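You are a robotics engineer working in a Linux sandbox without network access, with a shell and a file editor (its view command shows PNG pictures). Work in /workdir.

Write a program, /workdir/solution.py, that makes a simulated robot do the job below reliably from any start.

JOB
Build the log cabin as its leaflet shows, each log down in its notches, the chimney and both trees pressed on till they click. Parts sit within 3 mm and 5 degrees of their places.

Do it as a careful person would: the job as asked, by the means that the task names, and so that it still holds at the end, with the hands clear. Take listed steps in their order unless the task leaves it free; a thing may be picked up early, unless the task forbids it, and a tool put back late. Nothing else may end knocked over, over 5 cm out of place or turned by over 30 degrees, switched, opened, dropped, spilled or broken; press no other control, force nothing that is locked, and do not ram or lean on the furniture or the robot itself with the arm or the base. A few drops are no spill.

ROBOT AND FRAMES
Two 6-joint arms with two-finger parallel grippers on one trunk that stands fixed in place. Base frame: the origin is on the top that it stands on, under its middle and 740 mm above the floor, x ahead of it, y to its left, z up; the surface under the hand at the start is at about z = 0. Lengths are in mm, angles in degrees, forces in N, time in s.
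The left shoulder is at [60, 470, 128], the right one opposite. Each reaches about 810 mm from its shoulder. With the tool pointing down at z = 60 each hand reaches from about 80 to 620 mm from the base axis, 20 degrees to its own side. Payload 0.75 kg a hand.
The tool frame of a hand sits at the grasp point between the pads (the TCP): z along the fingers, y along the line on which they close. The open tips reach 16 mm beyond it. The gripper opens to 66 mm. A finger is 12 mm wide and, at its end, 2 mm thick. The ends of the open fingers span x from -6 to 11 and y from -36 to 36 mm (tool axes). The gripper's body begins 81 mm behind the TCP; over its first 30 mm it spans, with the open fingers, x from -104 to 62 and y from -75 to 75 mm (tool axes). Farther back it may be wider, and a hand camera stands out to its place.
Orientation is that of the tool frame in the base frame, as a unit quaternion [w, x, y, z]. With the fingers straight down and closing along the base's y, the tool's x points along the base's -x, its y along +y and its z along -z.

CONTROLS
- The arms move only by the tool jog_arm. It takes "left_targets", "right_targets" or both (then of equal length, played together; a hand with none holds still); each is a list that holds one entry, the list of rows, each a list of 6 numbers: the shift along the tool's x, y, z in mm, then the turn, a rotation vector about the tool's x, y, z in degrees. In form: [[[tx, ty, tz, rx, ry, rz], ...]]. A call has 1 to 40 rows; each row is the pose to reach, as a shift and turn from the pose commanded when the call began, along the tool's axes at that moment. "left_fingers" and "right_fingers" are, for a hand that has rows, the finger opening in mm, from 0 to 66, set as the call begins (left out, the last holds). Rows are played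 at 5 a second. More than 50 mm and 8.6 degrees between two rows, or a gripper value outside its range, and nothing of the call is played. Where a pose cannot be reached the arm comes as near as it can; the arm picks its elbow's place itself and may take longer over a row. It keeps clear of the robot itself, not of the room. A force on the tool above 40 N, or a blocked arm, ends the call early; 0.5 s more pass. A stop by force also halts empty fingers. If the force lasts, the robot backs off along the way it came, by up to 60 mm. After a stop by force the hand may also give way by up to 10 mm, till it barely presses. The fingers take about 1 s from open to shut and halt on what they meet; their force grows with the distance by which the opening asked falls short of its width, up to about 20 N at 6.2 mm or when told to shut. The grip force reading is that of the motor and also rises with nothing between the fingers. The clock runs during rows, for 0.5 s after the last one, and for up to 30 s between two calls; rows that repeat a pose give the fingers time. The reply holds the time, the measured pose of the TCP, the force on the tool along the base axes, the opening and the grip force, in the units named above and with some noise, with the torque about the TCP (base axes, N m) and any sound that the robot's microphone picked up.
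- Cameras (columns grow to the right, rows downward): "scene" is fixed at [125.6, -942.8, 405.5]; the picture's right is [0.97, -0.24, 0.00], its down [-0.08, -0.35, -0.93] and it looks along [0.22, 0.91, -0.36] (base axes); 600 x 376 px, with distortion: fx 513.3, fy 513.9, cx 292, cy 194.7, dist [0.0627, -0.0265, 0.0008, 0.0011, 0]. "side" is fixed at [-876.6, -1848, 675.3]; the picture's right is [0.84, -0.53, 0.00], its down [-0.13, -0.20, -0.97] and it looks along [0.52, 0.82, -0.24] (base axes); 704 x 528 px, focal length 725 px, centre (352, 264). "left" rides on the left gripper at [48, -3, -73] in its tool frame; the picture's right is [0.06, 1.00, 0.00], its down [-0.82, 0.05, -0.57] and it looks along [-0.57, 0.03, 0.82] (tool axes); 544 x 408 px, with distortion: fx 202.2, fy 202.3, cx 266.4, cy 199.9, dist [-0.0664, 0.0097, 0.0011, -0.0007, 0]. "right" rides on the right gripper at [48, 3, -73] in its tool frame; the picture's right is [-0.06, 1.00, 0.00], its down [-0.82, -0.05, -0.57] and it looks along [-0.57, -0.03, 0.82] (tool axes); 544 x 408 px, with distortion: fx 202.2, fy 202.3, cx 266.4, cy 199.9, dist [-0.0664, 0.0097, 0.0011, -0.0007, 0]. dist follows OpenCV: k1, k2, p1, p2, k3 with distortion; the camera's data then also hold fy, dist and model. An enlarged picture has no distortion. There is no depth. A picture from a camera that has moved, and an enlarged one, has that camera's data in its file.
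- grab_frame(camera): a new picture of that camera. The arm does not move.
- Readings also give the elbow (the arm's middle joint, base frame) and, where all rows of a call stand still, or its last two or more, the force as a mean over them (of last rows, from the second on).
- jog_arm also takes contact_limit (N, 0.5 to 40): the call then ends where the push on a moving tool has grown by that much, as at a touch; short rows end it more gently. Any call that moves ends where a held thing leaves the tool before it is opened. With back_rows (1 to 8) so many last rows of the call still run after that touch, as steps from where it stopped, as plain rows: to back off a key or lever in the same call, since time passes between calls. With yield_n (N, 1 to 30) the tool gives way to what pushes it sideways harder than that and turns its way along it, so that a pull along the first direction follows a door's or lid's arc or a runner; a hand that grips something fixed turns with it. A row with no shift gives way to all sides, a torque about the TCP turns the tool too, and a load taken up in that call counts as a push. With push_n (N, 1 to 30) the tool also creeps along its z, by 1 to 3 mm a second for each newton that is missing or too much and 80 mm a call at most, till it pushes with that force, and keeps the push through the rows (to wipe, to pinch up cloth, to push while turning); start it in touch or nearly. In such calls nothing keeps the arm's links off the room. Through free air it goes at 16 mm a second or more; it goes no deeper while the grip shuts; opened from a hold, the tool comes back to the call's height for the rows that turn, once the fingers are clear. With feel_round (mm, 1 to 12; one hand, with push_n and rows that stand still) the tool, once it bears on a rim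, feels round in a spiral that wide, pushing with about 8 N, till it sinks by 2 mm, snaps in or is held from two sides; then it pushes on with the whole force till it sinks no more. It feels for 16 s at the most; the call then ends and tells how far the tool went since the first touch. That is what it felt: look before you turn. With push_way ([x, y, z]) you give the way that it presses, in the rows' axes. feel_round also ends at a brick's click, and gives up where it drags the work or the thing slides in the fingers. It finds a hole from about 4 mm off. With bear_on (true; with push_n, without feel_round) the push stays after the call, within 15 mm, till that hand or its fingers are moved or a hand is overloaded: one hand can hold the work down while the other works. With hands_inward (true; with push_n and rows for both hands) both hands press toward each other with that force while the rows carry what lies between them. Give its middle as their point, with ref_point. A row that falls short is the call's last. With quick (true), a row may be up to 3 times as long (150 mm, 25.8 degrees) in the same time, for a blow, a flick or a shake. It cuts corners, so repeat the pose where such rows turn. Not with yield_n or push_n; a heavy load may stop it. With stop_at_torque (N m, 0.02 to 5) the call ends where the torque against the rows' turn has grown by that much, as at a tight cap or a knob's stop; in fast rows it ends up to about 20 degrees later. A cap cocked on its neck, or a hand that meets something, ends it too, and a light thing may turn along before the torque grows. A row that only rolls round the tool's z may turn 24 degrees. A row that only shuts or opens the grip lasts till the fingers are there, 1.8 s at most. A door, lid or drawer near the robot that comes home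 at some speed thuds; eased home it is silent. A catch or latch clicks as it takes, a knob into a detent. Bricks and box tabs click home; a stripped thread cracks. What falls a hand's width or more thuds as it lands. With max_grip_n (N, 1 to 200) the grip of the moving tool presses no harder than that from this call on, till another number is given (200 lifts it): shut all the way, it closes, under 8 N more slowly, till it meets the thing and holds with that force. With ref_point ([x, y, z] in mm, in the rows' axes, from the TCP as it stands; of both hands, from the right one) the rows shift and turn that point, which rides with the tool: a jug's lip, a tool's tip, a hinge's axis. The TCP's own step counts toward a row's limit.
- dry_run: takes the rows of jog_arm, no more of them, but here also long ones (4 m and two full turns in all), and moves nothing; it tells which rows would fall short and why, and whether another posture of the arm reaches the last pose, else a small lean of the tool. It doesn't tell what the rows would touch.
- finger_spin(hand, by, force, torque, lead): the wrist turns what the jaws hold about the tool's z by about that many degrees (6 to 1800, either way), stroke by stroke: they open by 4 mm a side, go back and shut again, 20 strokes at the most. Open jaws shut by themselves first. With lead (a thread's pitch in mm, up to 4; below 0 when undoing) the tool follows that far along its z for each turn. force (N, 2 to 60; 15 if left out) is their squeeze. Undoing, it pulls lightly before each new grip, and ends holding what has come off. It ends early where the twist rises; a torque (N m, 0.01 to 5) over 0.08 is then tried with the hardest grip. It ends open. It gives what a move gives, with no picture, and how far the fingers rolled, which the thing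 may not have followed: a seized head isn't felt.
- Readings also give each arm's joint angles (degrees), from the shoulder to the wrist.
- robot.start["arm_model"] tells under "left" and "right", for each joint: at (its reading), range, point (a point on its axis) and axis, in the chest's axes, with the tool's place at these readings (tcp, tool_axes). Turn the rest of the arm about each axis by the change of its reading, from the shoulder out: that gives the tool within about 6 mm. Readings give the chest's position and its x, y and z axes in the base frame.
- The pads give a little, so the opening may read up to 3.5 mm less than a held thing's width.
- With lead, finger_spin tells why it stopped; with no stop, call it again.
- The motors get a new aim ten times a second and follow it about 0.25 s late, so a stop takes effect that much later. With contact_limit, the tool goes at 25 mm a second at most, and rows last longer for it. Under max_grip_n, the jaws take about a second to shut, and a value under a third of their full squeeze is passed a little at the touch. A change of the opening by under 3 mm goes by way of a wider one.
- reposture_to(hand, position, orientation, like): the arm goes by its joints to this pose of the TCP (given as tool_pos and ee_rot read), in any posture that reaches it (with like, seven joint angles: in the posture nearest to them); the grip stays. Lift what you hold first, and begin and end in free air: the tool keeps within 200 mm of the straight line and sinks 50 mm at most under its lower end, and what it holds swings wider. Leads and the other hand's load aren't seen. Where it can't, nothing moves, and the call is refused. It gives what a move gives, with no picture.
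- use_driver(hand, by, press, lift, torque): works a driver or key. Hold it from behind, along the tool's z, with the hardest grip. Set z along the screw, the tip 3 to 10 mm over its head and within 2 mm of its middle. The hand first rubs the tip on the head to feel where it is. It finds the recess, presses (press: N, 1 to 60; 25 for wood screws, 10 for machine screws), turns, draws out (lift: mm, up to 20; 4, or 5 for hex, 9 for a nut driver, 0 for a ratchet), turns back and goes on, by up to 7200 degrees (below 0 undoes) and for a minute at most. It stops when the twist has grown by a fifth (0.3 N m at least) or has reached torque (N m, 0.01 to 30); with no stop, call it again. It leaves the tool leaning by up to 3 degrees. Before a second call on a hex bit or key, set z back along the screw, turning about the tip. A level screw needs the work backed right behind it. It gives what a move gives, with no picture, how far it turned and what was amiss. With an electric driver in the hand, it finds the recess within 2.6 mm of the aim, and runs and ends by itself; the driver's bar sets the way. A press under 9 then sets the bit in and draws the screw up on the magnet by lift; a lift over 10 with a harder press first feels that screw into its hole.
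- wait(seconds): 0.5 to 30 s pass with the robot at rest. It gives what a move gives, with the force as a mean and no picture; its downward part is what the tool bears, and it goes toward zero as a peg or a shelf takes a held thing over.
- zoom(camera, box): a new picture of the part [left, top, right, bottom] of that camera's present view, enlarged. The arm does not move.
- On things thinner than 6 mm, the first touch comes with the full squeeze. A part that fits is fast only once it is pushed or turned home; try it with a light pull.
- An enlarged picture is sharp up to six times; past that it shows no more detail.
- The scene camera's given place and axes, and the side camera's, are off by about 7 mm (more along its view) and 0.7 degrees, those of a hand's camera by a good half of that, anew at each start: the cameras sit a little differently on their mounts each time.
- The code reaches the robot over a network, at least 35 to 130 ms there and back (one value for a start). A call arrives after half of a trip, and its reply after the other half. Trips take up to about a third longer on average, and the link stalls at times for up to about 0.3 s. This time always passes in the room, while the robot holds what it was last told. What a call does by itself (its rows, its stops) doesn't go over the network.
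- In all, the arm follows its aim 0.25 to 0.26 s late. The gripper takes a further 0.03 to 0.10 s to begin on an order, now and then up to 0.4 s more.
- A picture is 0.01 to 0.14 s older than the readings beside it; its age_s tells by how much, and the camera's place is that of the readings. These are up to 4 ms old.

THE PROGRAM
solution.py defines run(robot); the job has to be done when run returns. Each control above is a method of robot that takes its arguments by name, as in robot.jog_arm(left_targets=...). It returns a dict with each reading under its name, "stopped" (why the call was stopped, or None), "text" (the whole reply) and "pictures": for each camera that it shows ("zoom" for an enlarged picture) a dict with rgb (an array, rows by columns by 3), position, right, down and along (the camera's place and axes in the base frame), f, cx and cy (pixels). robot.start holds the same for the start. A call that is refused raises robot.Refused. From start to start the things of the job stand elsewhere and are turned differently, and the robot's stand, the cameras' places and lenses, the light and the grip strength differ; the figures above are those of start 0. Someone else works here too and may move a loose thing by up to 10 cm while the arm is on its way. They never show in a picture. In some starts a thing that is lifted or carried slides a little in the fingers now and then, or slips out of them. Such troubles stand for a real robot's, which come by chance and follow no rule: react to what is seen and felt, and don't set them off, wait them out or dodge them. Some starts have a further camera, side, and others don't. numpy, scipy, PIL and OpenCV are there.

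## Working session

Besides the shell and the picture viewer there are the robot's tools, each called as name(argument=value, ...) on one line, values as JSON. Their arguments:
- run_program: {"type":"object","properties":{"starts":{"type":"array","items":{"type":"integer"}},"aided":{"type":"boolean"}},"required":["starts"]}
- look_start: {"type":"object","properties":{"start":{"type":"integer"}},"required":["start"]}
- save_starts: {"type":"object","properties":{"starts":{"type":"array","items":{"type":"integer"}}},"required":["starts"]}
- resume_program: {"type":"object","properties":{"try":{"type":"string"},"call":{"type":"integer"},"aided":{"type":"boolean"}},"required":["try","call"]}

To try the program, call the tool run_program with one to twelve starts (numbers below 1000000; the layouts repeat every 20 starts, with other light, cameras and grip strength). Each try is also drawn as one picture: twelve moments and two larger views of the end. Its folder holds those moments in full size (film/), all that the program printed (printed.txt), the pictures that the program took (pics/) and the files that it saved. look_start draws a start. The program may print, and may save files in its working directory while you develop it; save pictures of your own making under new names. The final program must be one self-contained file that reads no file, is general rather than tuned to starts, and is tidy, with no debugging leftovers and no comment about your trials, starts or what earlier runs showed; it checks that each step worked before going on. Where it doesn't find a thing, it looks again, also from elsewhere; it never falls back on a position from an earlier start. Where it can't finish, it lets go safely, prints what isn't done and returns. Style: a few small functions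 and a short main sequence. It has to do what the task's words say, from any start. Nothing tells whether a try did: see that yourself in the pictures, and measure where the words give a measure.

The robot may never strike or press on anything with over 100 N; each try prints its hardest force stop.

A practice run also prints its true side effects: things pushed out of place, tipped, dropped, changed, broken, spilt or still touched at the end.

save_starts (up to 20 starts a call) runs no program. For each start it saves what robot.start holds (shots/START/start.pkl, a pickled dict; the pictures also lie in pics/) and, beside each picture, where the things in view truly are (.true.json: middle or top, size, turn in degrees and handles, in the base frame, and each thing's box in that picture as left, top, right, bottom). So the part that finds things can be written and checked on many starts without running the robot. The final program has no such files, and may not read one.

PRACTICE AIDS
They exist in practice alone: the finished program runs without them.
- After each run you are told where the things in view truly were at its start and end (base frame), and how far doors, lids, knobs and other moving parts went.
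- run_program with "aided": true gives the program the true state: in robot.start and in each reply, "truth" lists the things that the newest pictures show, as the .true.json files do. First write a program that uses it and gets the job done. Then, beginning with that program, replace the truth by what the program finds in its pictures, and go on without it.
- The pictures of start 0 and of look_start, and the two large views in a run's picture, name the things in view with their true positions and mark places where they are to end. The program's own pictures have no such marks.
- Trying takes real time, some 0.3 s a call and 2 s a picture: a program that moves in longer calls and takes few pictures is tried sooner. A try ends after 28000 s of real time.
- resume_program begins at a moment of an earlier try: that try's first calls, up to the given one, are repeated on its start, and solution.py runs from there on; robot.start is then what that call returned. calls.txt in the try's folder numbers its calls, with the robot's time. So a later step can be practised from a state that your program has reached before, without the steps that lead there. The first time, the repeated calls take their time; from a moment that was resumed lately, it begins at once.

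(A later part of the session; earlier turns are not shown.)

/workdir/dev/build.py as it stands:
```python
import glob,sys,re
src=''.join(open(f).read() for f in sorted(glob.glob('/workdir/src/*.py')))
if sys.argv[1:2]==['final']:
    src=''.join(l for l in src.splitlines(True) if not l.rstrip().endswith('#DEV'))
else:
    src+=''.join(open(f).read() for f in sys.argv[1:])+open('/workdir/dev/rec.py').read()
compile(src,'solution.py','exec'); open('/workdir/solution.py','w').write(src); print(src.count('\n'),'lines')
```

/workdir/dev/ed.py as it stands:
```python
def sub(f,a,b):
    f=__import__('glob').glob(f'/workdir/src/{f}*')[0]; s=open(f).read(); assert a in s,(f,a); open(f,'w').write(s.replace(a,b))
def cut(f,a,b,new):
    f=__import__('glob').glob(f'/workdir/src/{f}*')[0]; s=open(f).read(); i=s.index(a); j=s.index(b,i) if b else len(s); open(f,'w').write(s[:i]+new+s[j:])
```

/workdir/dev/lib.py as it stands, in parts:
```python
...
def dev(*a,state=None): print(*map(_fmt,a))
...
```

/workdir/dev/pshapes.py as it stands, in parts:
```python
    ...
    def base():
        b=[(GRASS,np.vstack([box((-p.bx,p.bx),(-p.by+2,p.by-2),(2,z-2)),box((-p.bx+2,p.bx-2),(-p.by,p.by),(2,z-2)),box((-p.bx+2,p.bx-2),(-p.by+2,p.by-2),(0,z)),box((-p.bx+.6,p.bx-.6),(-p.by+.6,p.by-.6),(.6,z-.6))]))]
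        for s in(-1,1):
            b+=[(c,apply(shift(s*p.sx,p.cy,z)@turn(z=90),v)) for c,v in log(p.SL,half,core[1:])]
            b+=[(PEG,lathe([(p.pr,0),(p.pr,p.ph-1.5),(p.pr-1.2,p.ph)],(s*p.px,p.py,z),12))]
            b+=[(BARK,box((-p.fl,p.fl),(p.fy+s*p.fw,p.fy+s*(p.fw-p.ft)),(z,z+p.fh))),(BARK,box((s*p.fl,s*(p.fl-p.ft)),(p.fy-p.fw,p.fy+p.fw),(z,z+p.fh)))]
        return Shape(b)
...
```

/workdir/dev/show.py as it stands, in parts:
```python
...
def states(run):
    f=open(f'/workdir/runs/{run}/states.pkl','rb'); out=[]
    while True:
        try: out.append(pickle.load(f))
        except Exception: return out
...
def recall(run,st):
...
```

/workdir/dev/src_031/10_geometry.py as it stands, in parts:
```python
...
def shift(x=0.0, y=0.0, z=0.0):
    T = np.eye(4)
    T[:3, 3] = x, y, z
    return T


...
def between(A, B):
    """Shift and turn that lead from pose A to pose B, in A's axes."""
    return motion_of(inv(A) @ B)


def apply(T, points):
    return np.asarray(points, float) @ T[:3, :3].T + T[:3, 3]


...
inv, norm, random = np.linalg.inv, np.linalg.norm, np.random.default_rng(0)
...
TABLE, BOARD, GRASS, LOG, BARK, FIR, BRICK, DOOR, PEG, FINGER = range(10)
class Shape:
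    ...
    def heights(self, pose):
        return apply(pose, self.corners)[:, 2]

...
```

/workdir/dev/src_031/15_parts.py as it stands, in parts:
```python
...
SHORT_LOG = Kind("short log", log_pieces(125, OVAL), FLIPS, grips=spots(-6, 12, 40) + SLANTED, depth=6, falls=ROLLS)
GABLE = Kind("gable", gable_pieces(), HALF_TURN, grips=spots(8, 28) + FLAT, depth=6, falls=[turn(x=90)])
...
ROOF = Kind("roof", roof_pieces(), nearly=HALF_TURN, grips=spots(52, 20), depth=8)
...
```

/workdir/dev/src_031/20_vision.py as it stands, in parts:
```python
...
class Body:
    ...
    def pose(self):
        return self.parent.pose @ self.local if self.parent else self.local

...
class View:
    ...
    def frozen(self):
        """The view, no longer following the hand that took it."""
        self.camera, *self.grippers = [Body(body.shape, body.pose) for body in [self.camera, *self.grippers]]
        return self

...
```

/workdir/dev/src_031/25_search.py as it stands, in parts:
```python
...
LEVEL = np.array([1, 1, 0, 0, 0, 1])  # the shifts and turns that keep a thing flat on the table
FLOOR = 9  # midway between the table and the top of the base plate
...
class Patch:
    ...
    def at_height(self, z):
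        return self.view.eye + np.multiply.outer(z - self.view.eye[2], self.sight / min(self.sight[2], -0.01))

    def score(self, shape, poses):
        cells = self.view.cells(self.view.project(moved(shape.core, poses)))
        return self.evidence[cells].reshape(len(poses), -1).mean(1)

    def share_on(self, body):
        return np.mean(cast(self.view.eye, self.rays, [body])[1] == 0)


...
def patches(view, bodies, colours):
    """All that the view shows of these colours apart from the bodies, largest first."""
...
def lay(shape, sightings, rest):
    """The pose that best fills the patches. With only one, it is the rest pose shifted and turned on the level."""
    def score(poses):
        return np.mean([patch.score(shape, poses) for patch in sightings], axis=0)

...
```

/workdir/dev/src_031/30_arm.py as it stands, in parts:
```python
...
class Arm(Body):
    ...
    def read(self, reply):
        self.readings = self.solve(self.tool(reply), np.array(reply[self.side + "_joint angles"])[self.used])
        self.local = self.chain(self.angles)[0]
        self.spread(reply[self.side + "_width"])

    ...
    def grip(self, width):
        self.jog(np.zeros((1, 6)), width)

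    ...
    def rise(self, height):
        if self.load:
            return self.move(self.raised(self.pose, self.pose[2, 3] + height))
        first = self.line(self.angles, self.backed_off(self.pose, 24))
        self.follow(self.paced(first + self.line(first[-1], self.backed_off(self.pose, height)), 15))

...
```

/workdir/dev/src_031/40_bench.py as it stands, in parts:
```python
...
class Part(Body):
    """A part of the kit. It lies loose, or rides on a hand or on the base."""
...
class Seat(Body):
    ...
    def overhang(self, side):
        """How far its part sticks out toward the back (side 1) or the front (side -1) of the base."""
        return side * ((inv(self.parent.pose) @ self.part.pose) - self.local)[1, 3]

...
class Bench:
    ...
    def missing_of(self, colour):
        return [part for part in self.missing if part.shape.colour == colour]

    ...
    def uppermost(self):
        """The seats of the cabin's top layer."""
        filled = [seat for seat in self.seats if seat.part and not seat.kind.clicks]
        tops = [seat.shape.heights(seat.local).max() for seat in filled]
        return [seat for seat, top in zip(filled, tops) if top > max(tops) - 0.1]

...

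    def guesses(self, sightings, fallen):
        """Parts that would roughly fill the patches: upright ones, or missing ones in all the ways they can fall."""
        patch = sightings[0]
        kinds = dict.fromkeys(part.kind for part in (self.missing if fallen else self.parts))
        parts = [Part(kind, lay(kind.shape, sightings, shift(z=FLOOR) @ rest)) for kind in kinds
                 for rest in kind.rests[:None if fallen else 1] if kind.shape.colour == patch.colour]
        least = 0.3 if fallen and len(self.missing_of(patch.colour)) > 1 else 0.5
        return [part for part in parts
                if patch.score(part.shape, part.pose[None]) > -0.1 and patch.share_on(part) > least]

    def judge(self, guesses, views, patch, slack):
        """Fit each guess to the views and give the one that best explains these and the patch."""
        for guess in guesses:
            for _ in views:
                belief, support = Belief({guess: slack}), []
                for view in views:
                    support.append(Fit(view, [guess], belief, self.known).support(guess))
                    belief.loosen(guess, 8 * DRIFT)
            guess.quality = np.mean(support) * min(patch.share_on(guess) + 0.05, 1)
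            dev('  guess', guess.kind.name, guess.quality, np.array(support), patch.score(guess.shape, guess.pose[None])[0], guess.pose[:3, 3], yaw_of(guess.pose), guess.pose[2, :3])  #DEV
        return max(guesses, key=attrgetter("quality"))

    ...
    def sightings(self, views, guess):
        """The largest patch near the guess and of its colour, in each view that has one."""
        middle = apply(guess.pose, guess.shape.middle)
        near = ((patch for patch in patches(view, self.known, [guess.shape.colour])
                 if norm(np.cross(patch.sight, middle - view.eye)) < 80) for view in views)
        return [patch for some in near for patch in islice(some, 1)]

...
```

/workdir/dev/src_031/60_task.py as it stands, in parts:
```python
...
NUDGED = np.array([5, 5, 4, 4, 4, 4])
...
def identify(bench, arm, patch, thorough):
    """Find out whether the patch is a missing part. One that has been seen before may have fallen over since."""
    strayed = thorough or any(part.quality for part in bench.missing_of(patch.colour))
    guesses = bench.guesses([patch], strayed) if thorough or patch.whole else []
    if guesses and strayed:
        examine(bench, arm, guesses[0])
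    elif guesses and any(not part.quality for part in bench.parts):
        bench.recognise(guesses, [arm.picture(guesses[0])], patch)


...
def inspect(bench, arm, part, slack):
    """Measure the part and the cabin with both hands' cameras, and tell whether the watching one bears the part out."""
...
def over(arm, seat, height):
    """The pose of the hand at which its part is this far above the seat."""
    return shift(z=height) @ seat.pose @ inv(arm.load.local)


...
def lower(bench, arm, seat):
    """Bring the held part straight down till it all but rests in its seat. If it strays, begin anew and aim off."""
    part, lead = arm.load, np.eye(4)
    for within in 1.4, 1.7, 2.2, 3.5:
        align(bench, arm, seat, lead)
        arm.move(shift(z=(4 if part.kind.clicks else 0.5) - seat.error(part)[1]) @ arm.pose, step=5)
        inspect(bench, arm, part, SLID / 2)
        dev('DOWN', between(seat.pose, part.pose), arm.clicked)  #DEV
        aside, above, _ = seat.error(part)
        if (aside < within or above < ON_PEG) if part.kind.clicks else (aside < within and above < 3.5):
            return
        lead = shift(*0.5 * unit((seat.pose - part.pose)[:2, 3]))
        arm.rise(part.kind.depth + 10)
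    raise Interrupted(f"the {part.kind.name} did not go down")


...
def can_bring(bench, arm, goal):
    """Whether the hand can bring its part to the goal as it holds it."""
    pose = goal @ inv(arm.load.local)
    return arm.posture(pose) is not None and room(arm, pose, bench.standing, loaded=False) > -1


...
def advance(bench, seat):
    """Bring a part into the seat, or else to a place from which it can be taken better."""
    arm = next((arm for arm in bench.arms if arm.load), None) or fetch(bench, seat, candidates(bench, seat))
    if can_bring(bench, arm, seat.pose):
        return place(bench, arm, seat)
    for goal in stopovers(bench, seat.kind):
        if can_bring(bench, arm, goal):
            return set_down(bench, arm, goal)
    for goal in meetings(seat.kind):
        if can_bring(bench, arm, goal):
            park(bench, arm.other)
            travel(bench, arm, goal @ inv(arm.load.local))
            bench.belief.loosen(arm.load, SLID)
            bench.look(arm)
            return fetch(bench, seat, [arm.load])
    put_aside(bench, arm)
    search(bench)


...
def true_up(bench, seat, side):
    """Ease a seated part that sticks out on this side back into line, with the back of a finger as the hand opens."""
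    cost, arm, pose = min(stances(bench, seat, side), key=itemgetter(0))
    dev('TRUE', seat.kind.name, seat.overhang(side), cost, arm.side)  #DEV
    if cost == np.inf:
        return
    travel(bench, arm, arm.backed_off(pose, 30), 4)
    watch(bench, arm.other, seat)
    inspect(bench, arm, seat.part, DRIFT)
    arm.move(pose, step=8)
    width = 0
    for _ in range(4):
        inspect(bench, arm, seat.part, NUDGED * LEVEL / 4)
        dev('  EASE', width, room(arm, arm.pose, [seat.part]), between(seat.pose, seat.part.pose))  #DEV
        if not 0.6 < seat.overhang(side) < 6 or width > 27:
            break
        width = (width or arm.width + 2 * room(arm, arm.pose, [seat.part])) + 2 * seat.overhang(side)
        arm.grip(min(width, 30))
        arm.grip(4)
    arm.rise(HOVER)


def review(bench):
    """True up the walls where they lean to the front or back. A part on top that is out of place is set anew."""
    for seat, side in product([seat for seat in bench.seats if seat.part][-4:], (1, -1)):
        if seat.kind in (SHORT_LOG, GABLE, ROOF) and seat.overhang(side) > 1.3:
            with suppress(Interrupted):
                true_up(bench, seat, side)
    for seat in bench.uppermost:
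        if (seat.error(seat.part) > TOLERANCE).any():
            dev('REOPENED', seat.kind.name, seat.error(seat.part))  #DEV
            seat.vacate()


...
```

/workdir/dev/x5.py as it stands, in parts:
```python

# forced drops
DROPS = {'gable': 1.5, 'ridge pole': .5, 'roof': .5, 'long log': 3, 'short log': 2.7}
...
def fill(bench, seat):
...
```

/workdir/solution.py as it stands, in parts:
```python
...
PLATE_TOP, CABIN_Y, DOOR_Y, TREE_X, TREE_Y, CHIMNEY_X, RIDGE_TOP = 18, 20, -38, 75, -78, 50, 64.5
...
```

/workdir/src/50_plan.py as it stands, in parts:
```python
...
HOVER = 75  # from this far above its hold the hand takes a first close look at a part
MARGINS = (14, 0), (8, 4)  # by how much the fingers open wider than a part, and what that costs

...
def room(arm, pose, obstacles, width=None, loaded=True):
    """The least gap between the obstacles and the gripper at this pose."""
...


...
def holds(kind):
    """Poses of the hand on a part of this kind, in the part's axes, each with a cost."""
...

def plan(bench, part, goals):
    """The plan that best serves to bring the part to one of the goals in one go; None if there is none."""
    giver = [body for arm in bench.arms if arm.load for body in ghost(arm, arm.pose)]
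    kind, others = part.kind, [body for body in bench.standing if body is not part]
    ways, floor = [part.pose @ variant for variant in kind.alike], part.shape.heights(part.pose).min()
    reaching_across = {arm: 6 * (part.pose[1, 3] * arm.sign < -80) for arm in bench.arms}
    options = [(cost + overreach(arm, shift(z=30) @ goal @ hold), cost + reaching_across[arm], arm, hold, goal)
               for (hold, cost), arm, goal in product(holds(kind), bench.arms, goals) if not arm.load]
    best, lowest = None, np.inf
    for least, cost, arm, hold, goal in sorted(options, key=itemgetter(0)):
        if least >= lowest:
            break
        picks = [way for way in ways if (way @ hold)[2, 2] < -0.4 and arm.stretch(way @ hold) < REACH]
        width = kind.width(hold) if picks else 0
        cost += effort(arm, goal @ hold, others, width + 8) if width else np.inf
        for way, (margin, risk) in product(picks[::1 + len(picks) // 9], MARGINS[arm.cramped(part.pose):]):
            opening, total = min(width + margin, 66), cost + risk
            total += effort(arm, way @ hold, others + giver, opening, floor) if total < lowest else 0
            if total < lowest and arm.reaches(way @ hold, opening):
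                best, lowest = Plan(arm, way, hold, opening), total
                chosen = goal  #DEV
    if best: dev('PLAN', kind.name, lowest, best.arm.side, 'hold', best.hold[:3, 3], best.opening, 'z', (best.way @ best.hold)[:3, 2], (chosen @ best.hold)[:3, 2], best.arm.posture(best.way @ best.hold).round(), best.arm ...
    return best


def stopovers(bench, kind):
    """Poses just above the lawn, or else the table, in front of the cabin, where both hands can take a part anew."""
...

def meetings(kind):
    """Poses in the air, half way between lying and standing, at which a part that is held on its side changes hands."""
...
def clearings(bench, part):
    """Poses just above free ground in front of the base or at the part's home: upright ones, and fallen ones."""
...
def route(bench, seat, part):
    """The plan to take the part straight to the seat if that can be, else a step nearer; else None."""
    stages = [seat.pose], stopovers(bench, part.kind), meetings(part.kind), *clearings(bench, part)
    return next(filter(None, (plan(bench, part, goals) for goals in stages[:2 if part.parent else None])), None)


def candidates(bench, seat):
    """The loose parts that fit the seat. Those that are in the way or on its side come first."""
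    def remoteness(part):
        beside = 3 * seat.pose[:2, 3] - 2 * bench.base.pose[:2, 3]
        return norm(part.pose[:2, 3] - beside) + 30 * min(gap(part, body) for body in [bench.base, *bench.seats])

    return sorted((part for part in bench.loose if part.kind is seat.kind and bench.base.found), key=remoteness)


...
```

```bash
cd /workdir; cat dev/show2.py dev/rec.py; grep -nE "INTERRUPTED|EXAMINE|FOUND|BELIED" runs/031_start65/dev.txt | cut -c1-170 | tail -40
```

```text
# usage: show2.py RUN:n RUN:n:raw ...  -> /tmp/m.png
import sys; args=sys.argv[1:]; sys.argv=['x']
exec(open('/workdir/dev/show.py').read())
ims=[]
for a in args:
    run,n,*raw=a.split(':'); run=glob.glob(f'/workdir/runs/{run.replace("_","_start")}')[0].split('/')[-1]
    st=[s for s in states(run) if s['n']<=int(n)][-1]; b,views,part=recall(run,st); v=views[-1]
    im=overlay(v,b.known,k=2,Outline=Outline) if not raw else cv2.resize(np.uint8(v.rgb[::-1,::-1,::-1]),None,fx=2,fy=2)
    cv2.putText(im,f'{run[-2:]}:{v.n}',(5,30),0,1,(0,255,255),2); ims.append(cv2.resize(im,(1088,816)))
mont(ims,2 if len(ims)<=4 else 3,'/tmp/m.png',0.6 if len(ims)<=4 else 0.5)


# ---- development only
import pickle as _pickle, time as _time
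class _Rec:
    def __init__(s, robot):
        s._r = robot; s.start = robot.start; s.Refused = robot.Refused; s.f = open('log.pkl', 'wb'); s.n = 0; s.t = 0
        s.txt = open('dev.txt', 'w'); s.states = open('states.pkl', 'wb'); s.truth = None
        s.put('start', {}, robot.start)
    def put(s, name, kw, r):
        for v in r.get('pictures', {}).values(): v['n'] = s.n
        q = dict(r); q['pictures'] = {k: dict(v, rgb=cv2.imencode('.png', v['rgb'])[1]) for k, v in r.get('pictures', {}).items()}
        _pickle.dump((name, kw, q), s.f); s.f.flush(); s.t = r.get('time_s', s.t); s.truth = r.get('truth') or s.truth
        if r.get('stopped'): dev('STOP', r['stopped'])
        for line in r['text'].split('\n'):
            if 'sound' in line or 'heard' in line: dev('SOUND', line)
    def __getattr__(s, name):
        def call(**kw):
            r = getattr(s._r, name)(**kw); s.n += 1; s.put(name, kw, r); return r
        return call
np.set_printoptions(precision=2, suppress=True, linewidth=200)
def _fmt(a):
    if isinstance(a, np.ndarray): return '[' + ' '.join(f'{x:.3g}' if abs(x) >= 1 else f'{x:.2f}'.replace('0.', '.') for x in a.ravel().round(2)) + ']'
    return f'{a:.2f}' if isinstance(a, (float, np.floating)) else str(a)
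def dev(*a, state=None):
    line = ' '.join([f'{REC.n:4d} {REC.t:4.0f}', *map(_fmt, a)]); print(line, file=REC.txt, flush=True)
    if state:
        bench, views, part = state
        _pickle.dump(dict(n=REC.n, base=bench.base.pose, part=bench.parts.index(part) if part in bench.parts else -1,
                          parts=[(p.kind.name, p.pose, 'base' if p.rides_on(bench.base) else next((a.side for a in bench.arms if a.load is p), None), p.found) for p in bench.parts], cov=bench.belief.covariance.astype('f4'),
                          seats=[bench.parts.index(s.part) if s.part else -1 for s in bench.seats],
                          arms=[(a.pose, a.camera.local, a.width, a.colours, a.bias, a.readings) for a in bench.arms],
                          views=[(v.n, v.camera.pose) for v in views]), REC.states); REC.states.flush()
_view_init = View.__init__
def _vi(self, picture, *a): _view_init(self, picture, *a); self.n = picture.get('n')
View.__init__ = _vi
_run = run
def run(robot):
    global REC
    REC = _Rec(robot)
    _run(REC)
872: 699 1046 EXAMINE 3 459.07 81.56 25.61
891: 717 1078 EXAMINE 3 376.64 12.39 25.61
900: 723 1093 EXAMINE 3 329.19 24.36 25.61
904: 726 1100 EXAMINE 3 493.43 157.87 25.61
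909: 730 1107 EXAMINE 3 393.28 271.70 20.00
912: 732 1110 EXAMINE 3 408.56 171.59 25.61
919: 738 1121 EXAMINE 3 362.83 68.88 25.61
920: 738 1121 EXAMINE 3 358.03 157.86 25.61
933: 750 1147 EXAMINE 3 377.45 80.31 25.61
942: 756 1158 EXAMINE 3 460.88 88.21 25.61
953: 766 1178 EXAMINE 3 383.92 11.40 25.61
985: 800 1244 INTERRUPTED stopped in row 8 (left hand): the force on the tool passed its limit at 40 N (the readings are from after the stop); the commanded pose is now t
999: 814 1271 EXAMINE 3 353.79 27.98 25.61
1006: 820 1281 EXAMINE 3 360.09 62.46 25.61
1009: 822 1287 EXAMINE 3 406.68 171.24 25.61
1016: 828 1297 EXAMINE 3 357.20 57.72 25.61
1017: 828 1297 EXAMINE 3 362.62 153.40 20.00
1026: 836 1313 EXAMINE 3 487.61 213.23 25.61
1035: 844 1326 EXAMINE 3 363.57 71.97 25.61
1038: 846 1332 EXAMINE 3 374.70 188.07 25.61
1039: 846 1332 EXAMINE 3 364.17 171.46 20.00
1044: 850 1338 EXAMINE 3 399.23 271.34 25.61
1055: 858 1351 INTERRUPTED stopped in row 8 (left hand): the force on the tool passed its limit at 40 N (the readings are from after the stop); the commanded pose is now 
1065: 868 1368 EXAMINE 3 405.09 177.25 25.61
1072: 874 1378 EXAMINE 3 359.37 68.14 25.61
1081: 882 1394 EXAMINE 3 424.15 232.07 25.61
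1090: 890 1407 EXAMINE 3 363.33 58.40 25.61
1093: 892 1414 EXAMINE 3 412.19 162.89 25.61
1100: 898 1424 EXAMINE 3 363.46 71.08 25.61
1116: 911 1449 INTERRUPTED stopped in row 7 (left hand): the force on the tool passed its limit at 40 N (the readings are from after the stop); the commanded pose is now 
1128: 926 1486 EXAMINE 3 284.38 48.55 25.61
1132: 926 1486 FOUND gable 0.93 [286 36.4 31.6] 89.71 [-.00 .02 1]
1139: 933 1505 EXAMINE 3 379.59 118.94 25.61
1148: 939 1518 EXAMINE 3 450.37 106.82 25.61
1152: 939 1518 FOUND gable 0.82 [392 97.5 95.8] 179.02 [-.00 .95 .31]
1162: 950 1546 INTERRUPTED stopped in row 20 (left hand): the held thing left the tool; the commanded pose is now the measured one
1165: 952 1551 BELIED gable [287 36.8 29.9]
1172: 958 1568 EXAMINE 3 248.13 103.28 20.00
1183: 958 1568 FOUND gable 0.87 [252 34.6 26.5] -88.71 [.07 .91 -.40]
1187: 958 1568 FOUND gable 0.89 [237 129 23.5] 138.41 [-.20 .93 .30]
```

```bash
cd /workdir; cat > /tmp/e.py <<'EOF'
exec(open('/workdir/dev/ed.py').read())
cut('40','    def guesses(','    def judge','''    def grounds(self, patch):
        """The heights at which a fallen part may lie that shows as this patch: on the table, or on the cabin."""
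        tops = [seat.shape.heights(seat.pose).max() for seat in self.uppermost[:1]]
        return [FLOOR] + [top for top in tops if norm((patch.at_height(top) - self.base.pose[:3, 3])[:2]) < 120]

    def guesses(self, sightings, fallen, grounds=(FLOOR,)):
        """Parts that would roughly fill the patches, best first: upright ones, or missing ones as they may fall."""
        patch = sightings[0]
        kinds = dict.fromkeys(part.kind for part in (self.missing if fallen else self.parts))
        parts = [Part(kind, lay(kind.shape, sightings, shift(z=z) @ rest)) for kind, z in product(kinds, grounds)
                 for rest in kind.rests[:None if fallen else 1] if kind.shape.colour == patch.colour]
        least = 0.3 if fallen and len(self.missing_of(patch.colour)) > 1 else 0.5
        merits = {part: (patch.score(part.shape, part.pose[None])[0], patch.share_on(part)) for part in parts}
        return sorted((part for part, (score, share) in merits.items() if score > -0.1 and share > least),
                      key=lambda part: -sum(merits[part]))

''')
sub('60','''    guesses = bench.guesses([patch], strayed) if thorough or patch.whole else []
''','''    grounds = bench.grounds(patch)[:1 + strayed]
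    guesses = bench.guesses([patch], strayed, grounds) if thorough or patch.whole else []
''')
# slanted grips
sub('50','''def plan(bench, part, goals):
    """The plan that best serves to bring the part to one of the goals in one go; None if there is none."""''',
'''def plan(bench, part, goals, slant=1):
    """The plan that best serves to bring the part to one of the goals in one go; None if there is none."""''')
sub('50','''in product(holds(kind), bench.arms, goals) if not arm.load]''','''in product(holds(kind), bench.arms, goals)
               if not arm.load and abs((goal @ hold)[2, 1]) < slant]''')
cut('50','    stages = [seat.pose]','def candidates','''    stages = stopovers(bench, part.kind), meetings(part.kind), *clearings(bench, part)
    detours = (plan(bench, part, goals) for goals in stages[:1 if part.parent else None])
    return plan(bench, part, [seat.pose], SLANT) or next(filter(None, detours), None)


''')
sub('50','''MARGINS = (14''','''SLANT = 0.5  # the fingers that seat a part close along a line that rises less than this
MARGINS = (14''')
sub('60','''    if can_bring(bench, arm, seat.pose):''','''    if can_bring(bench, arm, seat.pose) and abs(over(arm, seat, 0)[2, 1]) < SLANT + 0.1:''')
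sub('60','''    for within in 1.4, 1.7, 2.2, 3.5:''','''    for within, height in (1.4, 3.5), (1.7, 4.7), (2.2, 5.5), (3.5, 5.5):''')
sub('60','''(aside < within and above < 3.5)''','''(aside < within and above < height)''')
cut('60','''    width = 0
''','''    for seat in bench.uppermost:''','''    inspect(bench, arm, seat.part, NUDGED * LEVEL / 4)
    width = arm.width + 2 * room(arm, arm.pose, [seat.part])
    for _ in range(3):
        dev('  EASE', width, room(arm, arm.pose, [seat.part]), between(seat.pose, seat.part.pose))  #DEV
        if 0.6 < seat.overhang(side) < 6 and width < 27:
            width += 2 * min(seat.overhang(side), 1.5)
            arm.grip(width)
            arm.grip(4)
            inspect(bench, arm, seat.part, NUDGED * LEVEL / 4)
    arm.rise(HOVER)


def review(bench):
    """True up the walls where they lean to the front or back. A part on top that is out of place is set anew."""
    for seat, side in product([seat for seat in bench.seats if seat.part][-4:], (1, -1)):
        if seat.kind in (SHORT_LOG, GABLE, ROOF) and seat.overhang(side) > (1.4 if seat in bench.uppermost else 2.2):
            with suppress(Interrupted):
                true_up(bench, seat, side)
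''')
EOF
python3 /tmp/e.py; cat dev/show.py; 
cat > /tmp/t.py <<'EOF'
import sys; sys.argv=['x']
exec(open('/workdir/dev/show.py').read())
run='031_start65'
S=list(states(run))
for n in (691,693,709,711,717,720,732,744,750,760,808,814):
    st=[s for s in S if s['n']<=n][-1]; b,views,part=recall(run,st); v=views[-1]
    print(st['n'],[p.kind.name for p in b.missing],[s.kind.name for s in b.uppermost], v.size, v.K[0,0])
    for patch in patches(v.frozen(), b.known, [LOG]):
        t=time.time(); g=b.guesses([patch],True,b.grounds(patch))
        if g: print('   ',patch.whole,b.grounds(patch),[apply(p.pose,p.shape.middle).round() for p in g[:3]],round(time.time()-t,1))
EOF
OMP_NUM_THREADS=1 python3 /tmp/t.py; grep -E "FORCED" runs/031_start65/dev.txt | cut -c1-100
```

```text
# usage: show.py run n [n...]  -> overlays of the logged states with those call numbers
exec(open('/workdir/dev/lib.py').read())
KINDS={k.name:k for k,_ in LEAFLET}
def states(run):
    f=open(f'/workdir/runs/{run}/states.pkl','rb'); out=[]
    while True:
        try: out.append(pickle.load(f))
        except Exception: return out
_c={}
def recall(run,st):
    if run not in _c:
        _c.clear(); L=load(run)
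        class Rb: start=dec(L[0][2])
        _c[run]=L,Bench(Rb)
    L,b=_c[run]; b.base.local=st['base']; b.base.found=True; b.belief.covariance=st['cov'].astype(float)
    for a,(pose,cam,w,col,bias,ra) in zip(b.arms,st['arms']): a.local,a.camera.local,a.colours,a.bias,a.readings,a.last_seen,a.load=pose,cam,col,bias,ra,ra,None; a.spread(w)
    for p,(name,pose,par,found) in zip(b.parts,st['parts']):
        p.put(pose); p.found=found
        if par=='base': p.put(pose,b.base)
        elif par: a=b.arms[par=='right']; p.put(pose,a); a.load=p
    for s,i in zip(b.seats,st['seats']): s.part=b.parts[i] if i>=0 else None
    views=[]
    for n,pose in st['views']:
        name,kw,r=L[n]; a=b.arms[kw['camera']=='right']; v=a.view(list(dec(r)['pictures'].values())[0]); v.n=n
        views.append(v)
    return b,views,b.parts[st['part']] if st['part']>=0 else None
if __name__=='__main__' and sys.argv[0].endswith('show.py'):
    run=sys.argv[1]; S=states(run); ims=[]; raw='raw' in sys.argv
    for n in [int(x) for x in sys.argv[2:] if x.isdigit()]:
        st=[s for s in S if s['n']<=n][-1]; b,views,part=recall(run,st)
        for v in views:
            im=overlay(v,b.known,k=2,Outline=Outline) if not raw else cv2.resize(np.uint8(v.rgb[::-1,::-1,::-1]),None,fx=2,fy=2)
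            cv2.putText(im,str(v.n),(5,30),0,1,(0,255,255),2); ims.append(im)
    mont(ims,2 if len(ims)<=4 else 3,'/tmp/m.png',0.7 if len(ims)<=4 else 0.55)
691 ['gable'] ['long log', 'long log'] [544 410] 492.8
    True [9, np.float64(89.30000000000013)] [array([479.,  -4.,  20.]), array([460.,  15.,  26.])] 0.1
    True [9, np.float64(89.30000000000013)] [array([396.,  16.,  20.]), array([359.,  98., 106.]), array([365., 100., 100.])] 0.1
693 ['gable'] ['long log', 'long log'] [544 410] 492.5
    False [9, np.float64(89.30000000000013)] [array([404., 113., 100.]), array([502., 175.,  20.]), array([476., 168.,  26.])] 0.1
709 ['gable'] ['long log', 'long log'] [544 408] 202.2
711 ['gable'] ['long log', 'long log'] [544 408] 202.2
    False [9, np.float64(89.30000000000013)] [array([377.,  13.,  26.]), array([378.,   8.,  20.]), array([377., 111., 100.])] 0.1
    True [9, np.float64(89.30000000000013)] [array([329.,   7.,  20.]), array([340., 111., 106.]), array([344.,  92., 100.])] 0.1
717 ['gable'] ['long log', 'long log'] [544 410] 500.0
    False [9, np.float64(89.30000000000013)] [array([523., 129.,  26.]), array([447., 124., 100.]), array([545., 145.,  20.])] 0.1
    False [9, np.float64(89.30000000000013)] [array([451., 139.,  20.]), array([371., 102., 100.]), array([448., 135.,  26.])] 0.1
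719 ['gable'] ['long log', 'long log'] [544 410] 499.7
    True [9, np.float64(89.30000000000013)] [array([408.,  83.,  20.])] 0.1
    True [9, np.float64(89.30000000000013)] [array([386., 105., 100.]), array([365.,  81.,  20.]), array([367.,  87.,  26.])] 0.1
    False [9, np.float64(89.30000000000013)] [array([434.,  83.,  26.]), array([434.,  88.,  20.]), array([422., 118., 106.])] 0.1
732 ['gable'] ['long log', 'long log'] [544 408] 202.2
    True [9, np.float64(89.30000000000013)] [array([385.,  96., 106.]), array([407., 164.,  26.]), array([411., 174.,  20.])] 0.1
    True [9, np.float64(89.30000000000013)] [array([368.,  91.,  20.]), array([367.,  58., 100.]), array([356.,  48., 106.])] 0.1
    False [9, np.float64(89.30000000000013)] [array([321., 159.,  20.]), array([338.,  96., 100.]), array([352., 152.,  26.])] 0.1
744 ['gable'] ['long log', 'long log'] [544 408] 202.2
    True [9, np.float64(89.30000000000013)] [array([389.,  75.,  20.]), array([392.,  79.,  26.]), array([379.,  97., 106.])] 0.1
    True [9, np.float64(89.30000000000013)] [array([427., 100., 106.]), array([459.,  88.,  26.])] 0.1
750 ['gable'] ['long log', 'long log'] [544 410] 495.8
    False [9, np.float64(89.30000000000013)] [array([525., 156.,  20.]), array([376., 102., 100.]), array([524., 154.,  26.])] 0.1
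760 ['gable'] ['long log', 'long log'] [544 408] 202.2
    True [9, np.float64(89.30000000000013)] [array([384.,  11.,  26.]), array([384.,   7.,  20.]), array([364., 123., 106.])] 0.1
808 ['gable'] ['long log', 'long log'] [544 408] 202.2
    True [9, np.float64(89.30000000000013)] [array([358., -34., 106.]), array([353., -10., 100.]), array([374.,  28.,  20.])] 0.1
    True [9, np.float64(89.30000000000013)] [array([357., -23., 106.]), array([363.,  43.,  20.]), array([348.,   3., 100.])] 0.1
814 ['gable'] ['long log', 'long log'] [544 410] 495.5
    False [9, np.float64(89.30000000000013)] [array([383., 182.,  20.]), array([374., 129., 100.]), array([381., 118., 106.])] 0.1
    False [9, np.float64(89.30000000000013)] [array([470., 184.,  26.]), array([432.,  88., 106.]), array([434., 110., 100.])] 0.1
    False [9, np.float64(89.30000000000013)] [array([334., 190.,  20.])] 0.1
    True [9, np.float64(89.30000000000013)] [array([350.,  54., 100.])] 0.1
 132  163 INTERRUPTED FORCED DROP short log at [432. 328. 122.] width 0.0
 192  261 INTERRUPTED FORCED DROP short log at [377. -21.  89.] width 0.0
 285  401 INTERRUPTED FORCED DROP long log at [292. 247. 101.] width 0.0
 340  502 INTERRUPTED FORCED DROP short log at [321. 431.  92.] width 0.0
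 399  608 INTERRUPTED FORCED DROP short log at [224. 449.  86.] width 0.2
 554  789 INTERRUPTED FORCED DROP long log at [404. 229. 123.] width 0.0
 630  915 INTERRUPTED FORCED DROP gable at [389. 102. 147.] width 17.0
```

```bash
cd /workdir; cat > /tmp/e.py <<'EOF'
exec(open('/workdir/dev/ed.py').read())
cut('40','    def grounds(','    def judge','''    def ground(self, patch):
        """The height at which a fallen part that shows as this patch is likely to lie: on the cabin, or the table."""
        middle = apply(self.base.pose, (0, CABIN_Y, 0))
        tops = (seat.shape.heights(seat.pose).max() for seat in self.uppermost)
        return next((top for top in tops if norm((patch.at_height(top) - middle)[:2]) < 90), FLOOR)

    def guesses(self, sightings, fallen):
        """Parts that would roughly fill the patches: upright ones, or missing ones in all the ways they can fall."""
        patch, ground = sightings[0], shift(z=self.ground(sightings[0]) if fallen else FLOOR)
        kinds = dict.fromkeys(part.kind for part in (self.missing if fallen else self.parts))
        parts = [Part(kind, lay(kind.shape, sightings, ground @ rest)) for kind in kinds
                 for rest in kind.rests[:None if fallen else 1] if kind.shape.colour == patch.colour]
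        least = 0.3 if fallen and len(self.missing_of(patch.colour)) > 1 else 0.5
        return [part for part in parts
                if patch.score(part.shape, part.pose[None]) > -0.1 and patch.share_on(part) > least]

''')
sub('60','''    grounds = bench.grounds(patch)[:1 + strayed]
    guesses = bench.guesses([patch], strayed, grounds) if thorough or patch.whole else []
''','''    guesses = bench.guesses([patch], strayed) if thorough or patch.whole else []
''')
EOF
python3 /tmp/e.py; python3 dev/build.py final; python3 dev/lint.py; cp solution.py dev/final_032.py
cat > dev/x6.py <<'EOF'

# forced drops
DROPS = {'gable': .7, 'ridge pole': .4, 'roof': .3, 'long log': 1.2, 'short log': 1., 'door': .3, 'tree': .4, 'chimney': .3}
EOF
sed -n '4,$p' dev/x5.py >> dev/x6.py; python3 dev/build.py dev/x6.py
```

```text
1714 lines
unused run
long fn __init__ 25
long fn refine 27
unused BOARD
[]
[]
187 functions
1800 lines
```

run_program(starts=[74,75,76,77,78,80], aided=true)

```text
start 74: the program ran to its end; ended at 1100 s after 589 calls; force stops 0; side effects: none; picture: runs/032_start74/film.png
truly, at the start (base frame, mm): cabin base middle [365.0, 38.0, 15.0], turned -86.0 degrees; long log middle [225.0, 300.0, 21.0], turned -87.0 degrees; long log middle [278.0, 303.0, 21.0], turned -87.0 degrees; short log middle [217.0, 480.0, 21.0], turned -87.0 degrees; short log middle [270.0, 482.0, 21.0], turned -87.0 degrees; long log middle [331.0, 305.0, 21.0], turned -87.0 degrees; long log middle [384.0, 307.0, 21.0], turned -87.0 degrees; short log middle [323.0, 485.0, 21.0], turned -87.0 degrees; short log middle [376.0, 487.0, 21.0], turned -87.0 degrees; long log middle [437.0, 310.0, 21.0], turned -87.0 degrees; long log middle [490.0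, 312.0, 21.0], turned -87.0 degrees; gable middle [437.0, 490.0, 37.0], turned -87.0 degrees; gable middle [470.0, -243.0, 37.0], turned -104.0 degrees; ridge pole middle [430.0, -409.0, 16.0], turned -104.0 degrees; cabin door panel middle [339.0, -191.0, 35.0], turned -104.0 degrees; cabin roof middle [310.0, -375.0, 46.0], turned -104.0 degrees
truly, at the end (base frame, mm): cabin base middle [365.0, 38.0, 15.0], turned -86.0 degrees; long log middle [225.0, 300.0, 21.0], turned -87.0 degrees; long log middle [348.0, 37.0, 30.0], turned -86.0 degrees; short log middle [391.0, -19.0, 66.0], turned -176.0 degrees; short log middle [380.0, 99.0, 66.0], turned -176.0 degrees; long log middle [222.0, 27.0, 11.0], turned -86.0 degrees; long log middle [423.0, 42.0, 54.0], turned 95.0 degrees; short log middle [391.0, -19.0, 42.0], turned -176.0 degrees; short log middle [381.0, 99.0, 42.0], turned -177.0 degrees; long log middle [348.0, 38.0, 54.0], turned 94.0 degrees; long log middle [422.0, 42.0, 30.0], turned -86.0 degrees; gable middle [437.0, 490.0, 37.0], turned -87.0 degrees; gable middle [470.0, -243.0, 37.0], turned -104.0 degrees; ridge pole middle [430.0, -409.0, 16.0], turned -104.0 degrees; cabin door panel middle [339.0, -191.0, 35.0], turned -104.0 degrees; cabin roof middle [310.0, -375.0, 46.0], turned -104.0 degrees
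The step with a long log is taken up again: stopped in row 1 (left hand): the held thing left the tool; the commanded pose is now the measured one
The step with a long log is taken up again: stopped in row 15 (left hand): the held thing left the tool; the commanded pose is now the measured one
The step with a long log is taken up again: FORCED DROP long log at [224.  31.  82.] width 0.0
The step with a long log is taken up again: FORCED DROP long log at [334. 304. 118.] width 0.2
The step with a long log is taken up again: stopped in row 2 (left hand): the held thing left the tool; the commanded pose is now the measured one
Not done: long log, long log, gable, gable, ridge pole, door, roof, chimney, tree, tree

start 75: the program ran to its end; ended at 1571 s after 930 calls; force stops 0; side effects: none; picture: runs/032_start75/film.png
truly, at the start (base frame, mm): cabin base middle [298.0, 49.0, 15.0], turned -95.0 degrees; long log middle [227.0, 285.0, 21.0], turned -87.0 degrees; long log middle [280.0, 288.0, 21.0], turned -87.0 degrees; short log middle [218.0, 465.0, 21.0], turned -87.0 degrees; short log middle [271.0, 468.0, 21.0], turned -87.0 degrees; long log middle [333.0, 291.0, 21.0], turned -87.0 degrees; long log middle [386.0, 293.0, 21.0], turned -87.0 degrees; short log middle [324.0, 470.0, 21.0], turned -87.0 degrees; short log middle [377.0, 473.0, 21.0], turned -87.0 degrees; long log middle [439.0, 296.0, 21.0], turned -87.0 degrees; long log middle [492.0, 299.0, 21.0], turned -87.0 degrees; gable middle [438.0, 476.0, 37.0], turned -87.0 degrees; gable middle [467.0, -216.0, 37.0], turned -101.0 degrees; ridge pole middle [434.0, -383.0, 16.0], turned -101.0 degrees; cabin door panel middle [334.0, -169.0, 35.0], turned -101.0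 degrees; cabin roof middle [312.0, -354.0, 46.0], turned -101.0 degrees
truly, at the end (base frame, mm): cabin base middle [298.0, 49.0, 15.0], turned -95.0 degrees; long log middle [280.0, 50.0, 30.0], turned -95.0 degrees; long log middle [280.0, 50.0, 53.0], turned -95.0 degrees; short log middle [311.0, -12.0, 65.0], turned 175.0 degrees; short log middle [323.0, 106.0, 65.0], turned -6.0 degrees; long log middle [355.0, 43.0, 77.0], turned -95.0 degrees; long log middle [355.0, 44.0, 53.0], turned -95.0 degrees; short log middle [313.0, -13.0, 42.0], turned 175.0 degrees; short log middle [323.0, 107.0, 42.0], turned -4.0 degrees; long log middle [281.0, 51.0, 77.0], turned -95.0 degrees; long log middle [354.0, 44.0, 30.0], turned -95.0 degrees; gable middle [323.0, 107.0, 105.0], turned -5.0 degrees; gable middle [312.0, -13.0, 105.0], turned 175.0 degrees; ridge pole middle [318.0, 46.0, 126.0], turned -96.0 degrees; cabin door panel middle [259.0, 53.0, 44.0], turned 85.0 degrees; cabin roof middle [318.0, 45.0, 127.0], turned -95.0 degrees
The step with a long log is taken up again: FORCED DROP long log at [412. 139.  78.] width 0.0
The step with a short log is taken up again: FORCED DROP short log at [356. 437. 102.] width 0.0
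The cabin is built.

start 76: the program ran to its end; ended at 1310 s after 794 calls; force stops 0; side effects: none; picture: runs/032_start76/film.png
truly, at the start (base frame, mm): cabin base middle [349.0, 35.0, 15.0], turned -95.0 degrees; long log middle [198.0, 302.0, 21.0], turned -96.0 degrees; long log middle [251.0, 297.0, 21.0], turned -96.0 degrees; short log middle [216.0, 481.0, 21.0], turned -96.0 degrees; short log middle [269.0, 476.0, 21.0], turned -96.0 degrees; long log middle [304.0, 292.0, 21.0], turned -96.0 degrees; long log middle [356.0, 286.0, 21.0], turned -96.0 degrees; short log middle [322.0, 471.0, 21.0], turned -96.0 degrees; short log middle [375.0, 465.0, 21.0], turned -96.0 degrees; long log middle [409.0, 281.0, 21.0], turned -96.0 degrees; long log middle [462.0, 276.0, 21.0], turned -96.0 degrees; gable middle [435.0, 459.0, 37.0], turned -96.0 degrees; gable middle [468.0, -238.0, 37.0], turned -99.0 degrees; ridge pole middle [442.0, -406.0, 16.0], turned -99.0 degrees; cabin door panel middle [332.0, -198.0, 35.0], turned -99.0 degrees; cabin roof middle [320.0, -383.0, 46.0], turned -99.0 degrees
truly, at the end (base frame, mm): cabin base middle [349.0, 35.0, 15.0], turned -95.0 degrees; long log middle [332.0, 36.0, 77.0], turned -95.0 degrees; long log middle [407.0, 30.0, 77.0], turned -95.0 degrees; short log middle [364.0, -27.0, 65.0], turned -5.0 degrees; short log middle [374.0, 93.0, 65.0], turned 175.0 degrees; long log middle [332.0, 36.0, 30.0], turned -94.0 degrees; long log middle [332.0, 35.0, 53.0], turned -94.0 degrees; short log middle [364.0, -28.0, 42.0], turned 176.0 degrees; short log middle [375.0, 91.0, 42.0], turned 175.0 degrees; long log middle [406.0, 29.0, 53.0], turned -95.0 degrees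; long log middle [406.0, 29.0, 30.0], turned -95.0 degrees; gable middle [375.0, 93.0, 105.0], turned 175.0 degrees; gable middle [365.0, -26.0, 105.0], turned 175.0 degrees; ridge pole middle [369.0, 35.0, 126.0], turned -95.0 degrees; cabin door panel middle [312.0, 38.0, 44.0], turned 85.0 degrees; cabin roof middle [370.0, 36.0, 127.0], turned -95.0 degrees
The step with a short log is taken up again: FORCED DROP short log at [210. 474.  87.] width 0.0
The step with a gable is taken up again: FORCED DROP gable at [ 461. -242.   82.] width 0.0
The step with a chimney is taken up again: FORCED DROP chimney at [363. -46. 211.] width 0.0
The step with a tree is taken up again: FORCED DROP tree at [291. -71. 174.] width 0.1
The step with a tree is taken up again: no hand could take the tree as it lay
The step with a tree is taken up again: no hand could take the tree as it lay
The step with a tree is taken up again: no hand could take the tree as it lay
The step with a tree is taken up again: no hand could take the tree as it lay
The step with a tree is taken up again: no hand could take the tree as it lay
The step with a tree is taken up again: no hand could take the tree as it lay
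The step with a tree is taken up again: no hand could take the tree as it lay
The step with a tree is taken up again: no hand could take the tree as it lay
Not done: tree, tree

start 77: the program ran to its end; ended at 1167 s after 777 calls; force stops 0; side effects: none; picture: runs/032_start77/film.png
truly, at the start (base frame, mm): cabin base middle [324.0, 54.0, 15.0], turned -91.0 degrees; long log middle [231.0, 277.0, 21.0], turned -86.0 degrees; long log middle [284.0, 281.0, 21.0], turned -86.0 degrees; short log middle [219.0, 457.0, 21.0], turned -86.0 degrees; short log middle [272.0, 460.0, 21.0], turned -86.0 degrees; long log middle [337.0, 284.0, 21.0], turned -86.0 degrees; long log middle [390.0, 288.0, 21.0], turned -86.0 degrees; short log middle [325.0, 464.0, 21.0], turned -86.0 degrees; short log middle [378.0, 468.0, 21.0], turned -86.0 degrees; long log middle [443.0, 292.0, 21.0], turned -86.0 degrees; long log middle [495.0, 295.0, 21.0], turned -86.0 degrees; gable middle [438.0, 472.0, 37.0], turned -86.0 degrees; gable middle [453.0, -163.0, 37.0], turned -87.0 degrees; ridge pole middle [460.0, -333.0, 16.0], turned -87.0 degrees; cabin door panel middle [312.0, -150.0, 35.0], turned -87.0 degrees; cabin roof middle [335.0, -334.0, 46.0], turned -87.0 degrees
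truly, at the end (base frame, mm): cabin base middle [324.0, 54.0, 15.0], turned -91.0 degrees; long log middle [306.0, 54.0, 30.0], turned 88.0 degrees; long log middle [305.0, 54.0, 53.0], turned -91.0 degrees; short log middle [342.0, -7.0, 65.0], turned 179.0 degrees; short log middle [345.0, 113.0, 65.0], turned -1.0 degrees; long log middle [306.0, 54.0, 77.0], turned -91.0 degrees; long log middle [381.0, 52.0, 77.0], turned 88.0 degrees; short log middle [343.0, -7.0, 42.0], turned -1.0 degrees; short log middle [345.0, 112.0, 42.0], turned -2.0 degrees; long log middle [381.0, 52.0, 53.0], turned -91.0 degrees; long log middle [381.0, 51.0, 30.0], turned -91.0 degrees; gable middle [344.0, 114.0, 105.0], turned -1.0 degrees; gable middle [341.0, -6.0, 105.0], turned 179.0 degrees; ridge pole middle [343.0, 53.0, 126.0], turned -92.0 degrees; cabin door panel middle [285.0, 55.0, 44.0], turned 88.0 degrees; cabin roof middle [343.0, 55.0, 127.0], turned -91.0 degrees
The step with a long log is taken up again: FORCED DROP long log at [307.  48.  76.] width 0.0
The step with a long log is taken up again: FORCED DROP long log at [288. 272.  88.] width 0.0
The step with a short log is taken up again: the short log is not where it was
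The step with a long log is taken up again: FORCED DROP long log at [402. 109. 140.] width 0.2
The step with a gable is taken up again: FORCED DROP gable at [441. 456. 153.] width 0.2
The step with a tree is taken up again: FORCED DROP tree at [ 197. -159.  127.] width 0.1
The cabin is built.

start 78: the program ran to its end; ended at 1631 s after 1000 calls; force stops 3, the hardest at 42 N; side effects: none; picture: runs/032_start78/film.png
truly, at the start (base frame, mm): cabin base middle [345.0, 42.0, 15.0], turned -88.0 degrees; long log middle [210.0, 330.0, 21.0], turned -94.0 degrees; long log middle [263.0, 326.0, 21.0], turned -94.0 degrees; short log middle [223.0, 510.0, 21.0], turned -94.0 degrees; short log middle [276.0, 506.0, 21.0], turned -94.0 degrees; long log middle [316.0, 322.0, 21.0], turned -94.0 degrees; long log middle [368.0, 318.0, 21.0], turned -94.0 degrees; short log middle [329.0, 502.0, 21.0], turned -94.0 degrees; short log middle [382.0, 498.0, 21.0], turned -94.0 degrees; long log middle [421.0, 314.0, 21.0], turned -94.0 degrees; long log middle [474.0, 310.0, 21.0], turned -94.0 degrees; gable middle [443.0, 493.0, 37.0], turned -94.0 degrees; gable middle [477.0, -180.0, 37.0], turned -93.0 degrees; ridge pole middle [468.0, -350.0, 16.0], turned -93.0 degrees; cabin door panel middle [338.0, -153.0, 35.0], turned -93.0 degrees; cabin roof middle [344.0, -339.0, 46.0], turned -93.0 degrees
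truly, at the end (base frame, mm): cabin base middle [345.0, 43.0, 15.0], turned -88.0 degrees; long log middle [328.0, 42.0, 77.0], turned -88.0 degrees; long log middle [403.0, 45.0, 77.0], turned -88.0 degrees; short log middle [369.0, -16.0, 65.0], turned -178.0 degrees; short log middle [363.0, 104.0, 65.0], turned 3.0 degrees; long log middle [327.0, 42.0, 30.0], turned -88.0 degrees; long log middle [328.0, 42.0, 53.0], turned -87.0 degrees; short log middle [367.0, -17.0, 42.0], turned -177.0 degrees; short log middle [362.0, 103.0, 42.0], turned 2.0 degrees; long log middle [402.0, 45.0, 53.0], turned -87.0 degrees; long log middle [402.0, 45.0, 30.0], turned -88.0 degrees; gable middle [363.0, 104.0, 105.0], turned -178.0 degrees; gable middle [367.0, -16.0, 105.0], turned -178.0 degrees; ridge pole middle [365.0, 44.0, 126.0], turned -87.0 degrees; cabin door panel middle [306.0, 41.0, 44.0], turned -88.0 degrees; cabin roof middle [365.0, 43.0, 127.0], turned -88.0 degrees
The step with a long log is taken up again: FORCED DROP long log at [410. 314. 114.] width 0.0
The step with a long log is taken up again: FORCED DROP long log at [277. 203. 120.] width 0.2
The step with a ridge pole is taken up again: FORCED DROP ridge pole at [ 452. -102.  151.] width 0.0
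The step with a door is taken up again: FORCED DROP door at [302.  40. 123.] width 0.0
The step with a roof is taken up again: FORCED DROP roof at [377.  20. 223.] width 0.0
The step with a roof is taken up again: no roof is to be seen
The step with a tree is taken up again: FORCED DROP tree at [247. -30. 128.] width 0.0
The step with a tree is taken up again: stopped in row 9 (right hand): the force on the tool passed its limit at 40 N (the readings are from after the stop) (hand on the other arm); the commanded pose is now the measured one
The step with a tree is taken up again: stopped in row 5 (right hand): the force on the tool passed its limit at 42 N (the readings are from after the stop) (hand on the other arm); the commanded pose is now the measured one
The cabin is built.

start 80: the program ran to its end; ended at 1608 s after 856 calls; force stops 1, the hardest at 56 N; side effects: none; picture: runs/032_start80/film.png
truly, at the start (base frame, mm): cabin base middle [328.0, 45.0, 15.0], turned -96.0 degrees; long log middle [221.0, 298.0, 21.0], turned -86.0 degrees; long log middle [274.0, 301.0, 21.0], turned -86.0 degrees; short log middle [210.0, 478.0, 21.0], turned -86.0 degrees; short log middle [263.0, 481.0, 21.0], turned -86.0 degrees; long log middle [327.0, 305.0, 21.0], turned -86.0 degrees; long log middle [380.0, 308.0, 21.0], turned -86.0 degrees; short log middle [316.0, 484.0, 21.0], turned -86.0 degrees; short log middle [369.0, 487.0, 21.0], turned -86.0 degrees; long log middle [433.0, 311.0, 21.0], turned -86.0 degrees; long log middle [486.0, 314.0, 21.0], turned -86.0 degrees; gable middle [429.0, 491.0, 37.0], turned -86.0 degrees; gable middle [470.0, -240.0, 37.0], turned -104.0 degrees; ridge pole middle [430.0,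 -406.0, 16.0], turned -104.0 degrees; cabin door panel middle [338.0, -188.0, 35.0], turned -104.0 degrees; cabin roof middle [309.0, -371.0, 46.0], turned -104.0 degrees
truly, at the end (base frame, mm): cabin base middle [328.0, 45.0, 15.0], turned -96.0 degrees; long log middle [310.0, 46.0, 53.0], turned -96.0 degrees; long log middle [311.0, 46.0, 30.0], turned -96.0 degrees; short log middle [342.0, -17.0, 65.0], turned -6.0 degrees; short log middle [355.0, 102.0, 65.0], turned -6.0 degrees; long log middle [311.0, 47.0, 77.0], turned -95.0 degrees; long log middle [385.0, 38.0, 53.0], turned -96.0 degrees; short log middle [341.0, -18.0, 42.0], turned -6.0 degrees; short log middle [354.0, 101.0, 42.0], turned -6.0 degrees; long log middle [386.0, 39.0, 30.0], turned -96.0 degrees; long log middle [386.0, 39.0, 77.0], turned 84.0 degrees; gable middle [354.0, 102.0, 105.0], turned -7.0 degrees; gable middle [342.0, -18.0, 105.0], turned 174.0 degrees; ridge pole middle [539.0, 20.0, 7.0], turned -92.0 degrees; cabin door panel middle [338.0, -188.0, 35.0], turned -104.0 degrees; cabin roof middle [309.0, -371.0, 46.0], turned -104.0 degrees
The step with a long log is taken up again: FORCED DROP long log at [427. 109.  75.] width 0.1
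The step with a long log is taken up again: the long log is not where it was
The step with a short log is taken up again: FORCED DROP short log at [302. 442.  94.] width 0.0
The step with a long log is taken up again: FORCED DROP long log at [356. 218. 144.] width 0.0
The step with a long log is taken up again: no hand could take the long log as it lay
The step with a long log is taken up again: no hand could take the long log as it lay
The step with a long log is taken up again: FORCED DROP long log at [199.  89. 136.] width 0.0
The step with a gable is taken up again: FORCED DROP gable at [368. 120. 151.] width 0.3
The step with a ridge pole is taken up again: FORCED DROP ridge pole at [382.  -0. 167.] width 0.0
The step with a ridge pole is taken up again: the ridge pole has moved
The step with a ridge pole is taken up again: stopped in row 8 (left hand): the force on the tool passed its limit at 56 N (the readings are from after the stop); the commanded pose is now the measured one
The step with a ridge pole is taken up again: the arm fell short
The step with a ridge pole is taken up again: row 1 steps farther than a row can; nothing moved
The step with a ridge pole is taken up again: row 1 steps farther than a row can; nothing moved
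The step with a ridge pole is taken up again: row 1 steps farther than a row can; nothing moved
The step with a ridge pole is taken up again: row 1 steps farther than a row can; nothing moved
The step with a ridge pole is taken up again: row 1 steps farther than a row can; nothing moved
Not done: ridge pole, door, roof, chimney, tree, tree
```

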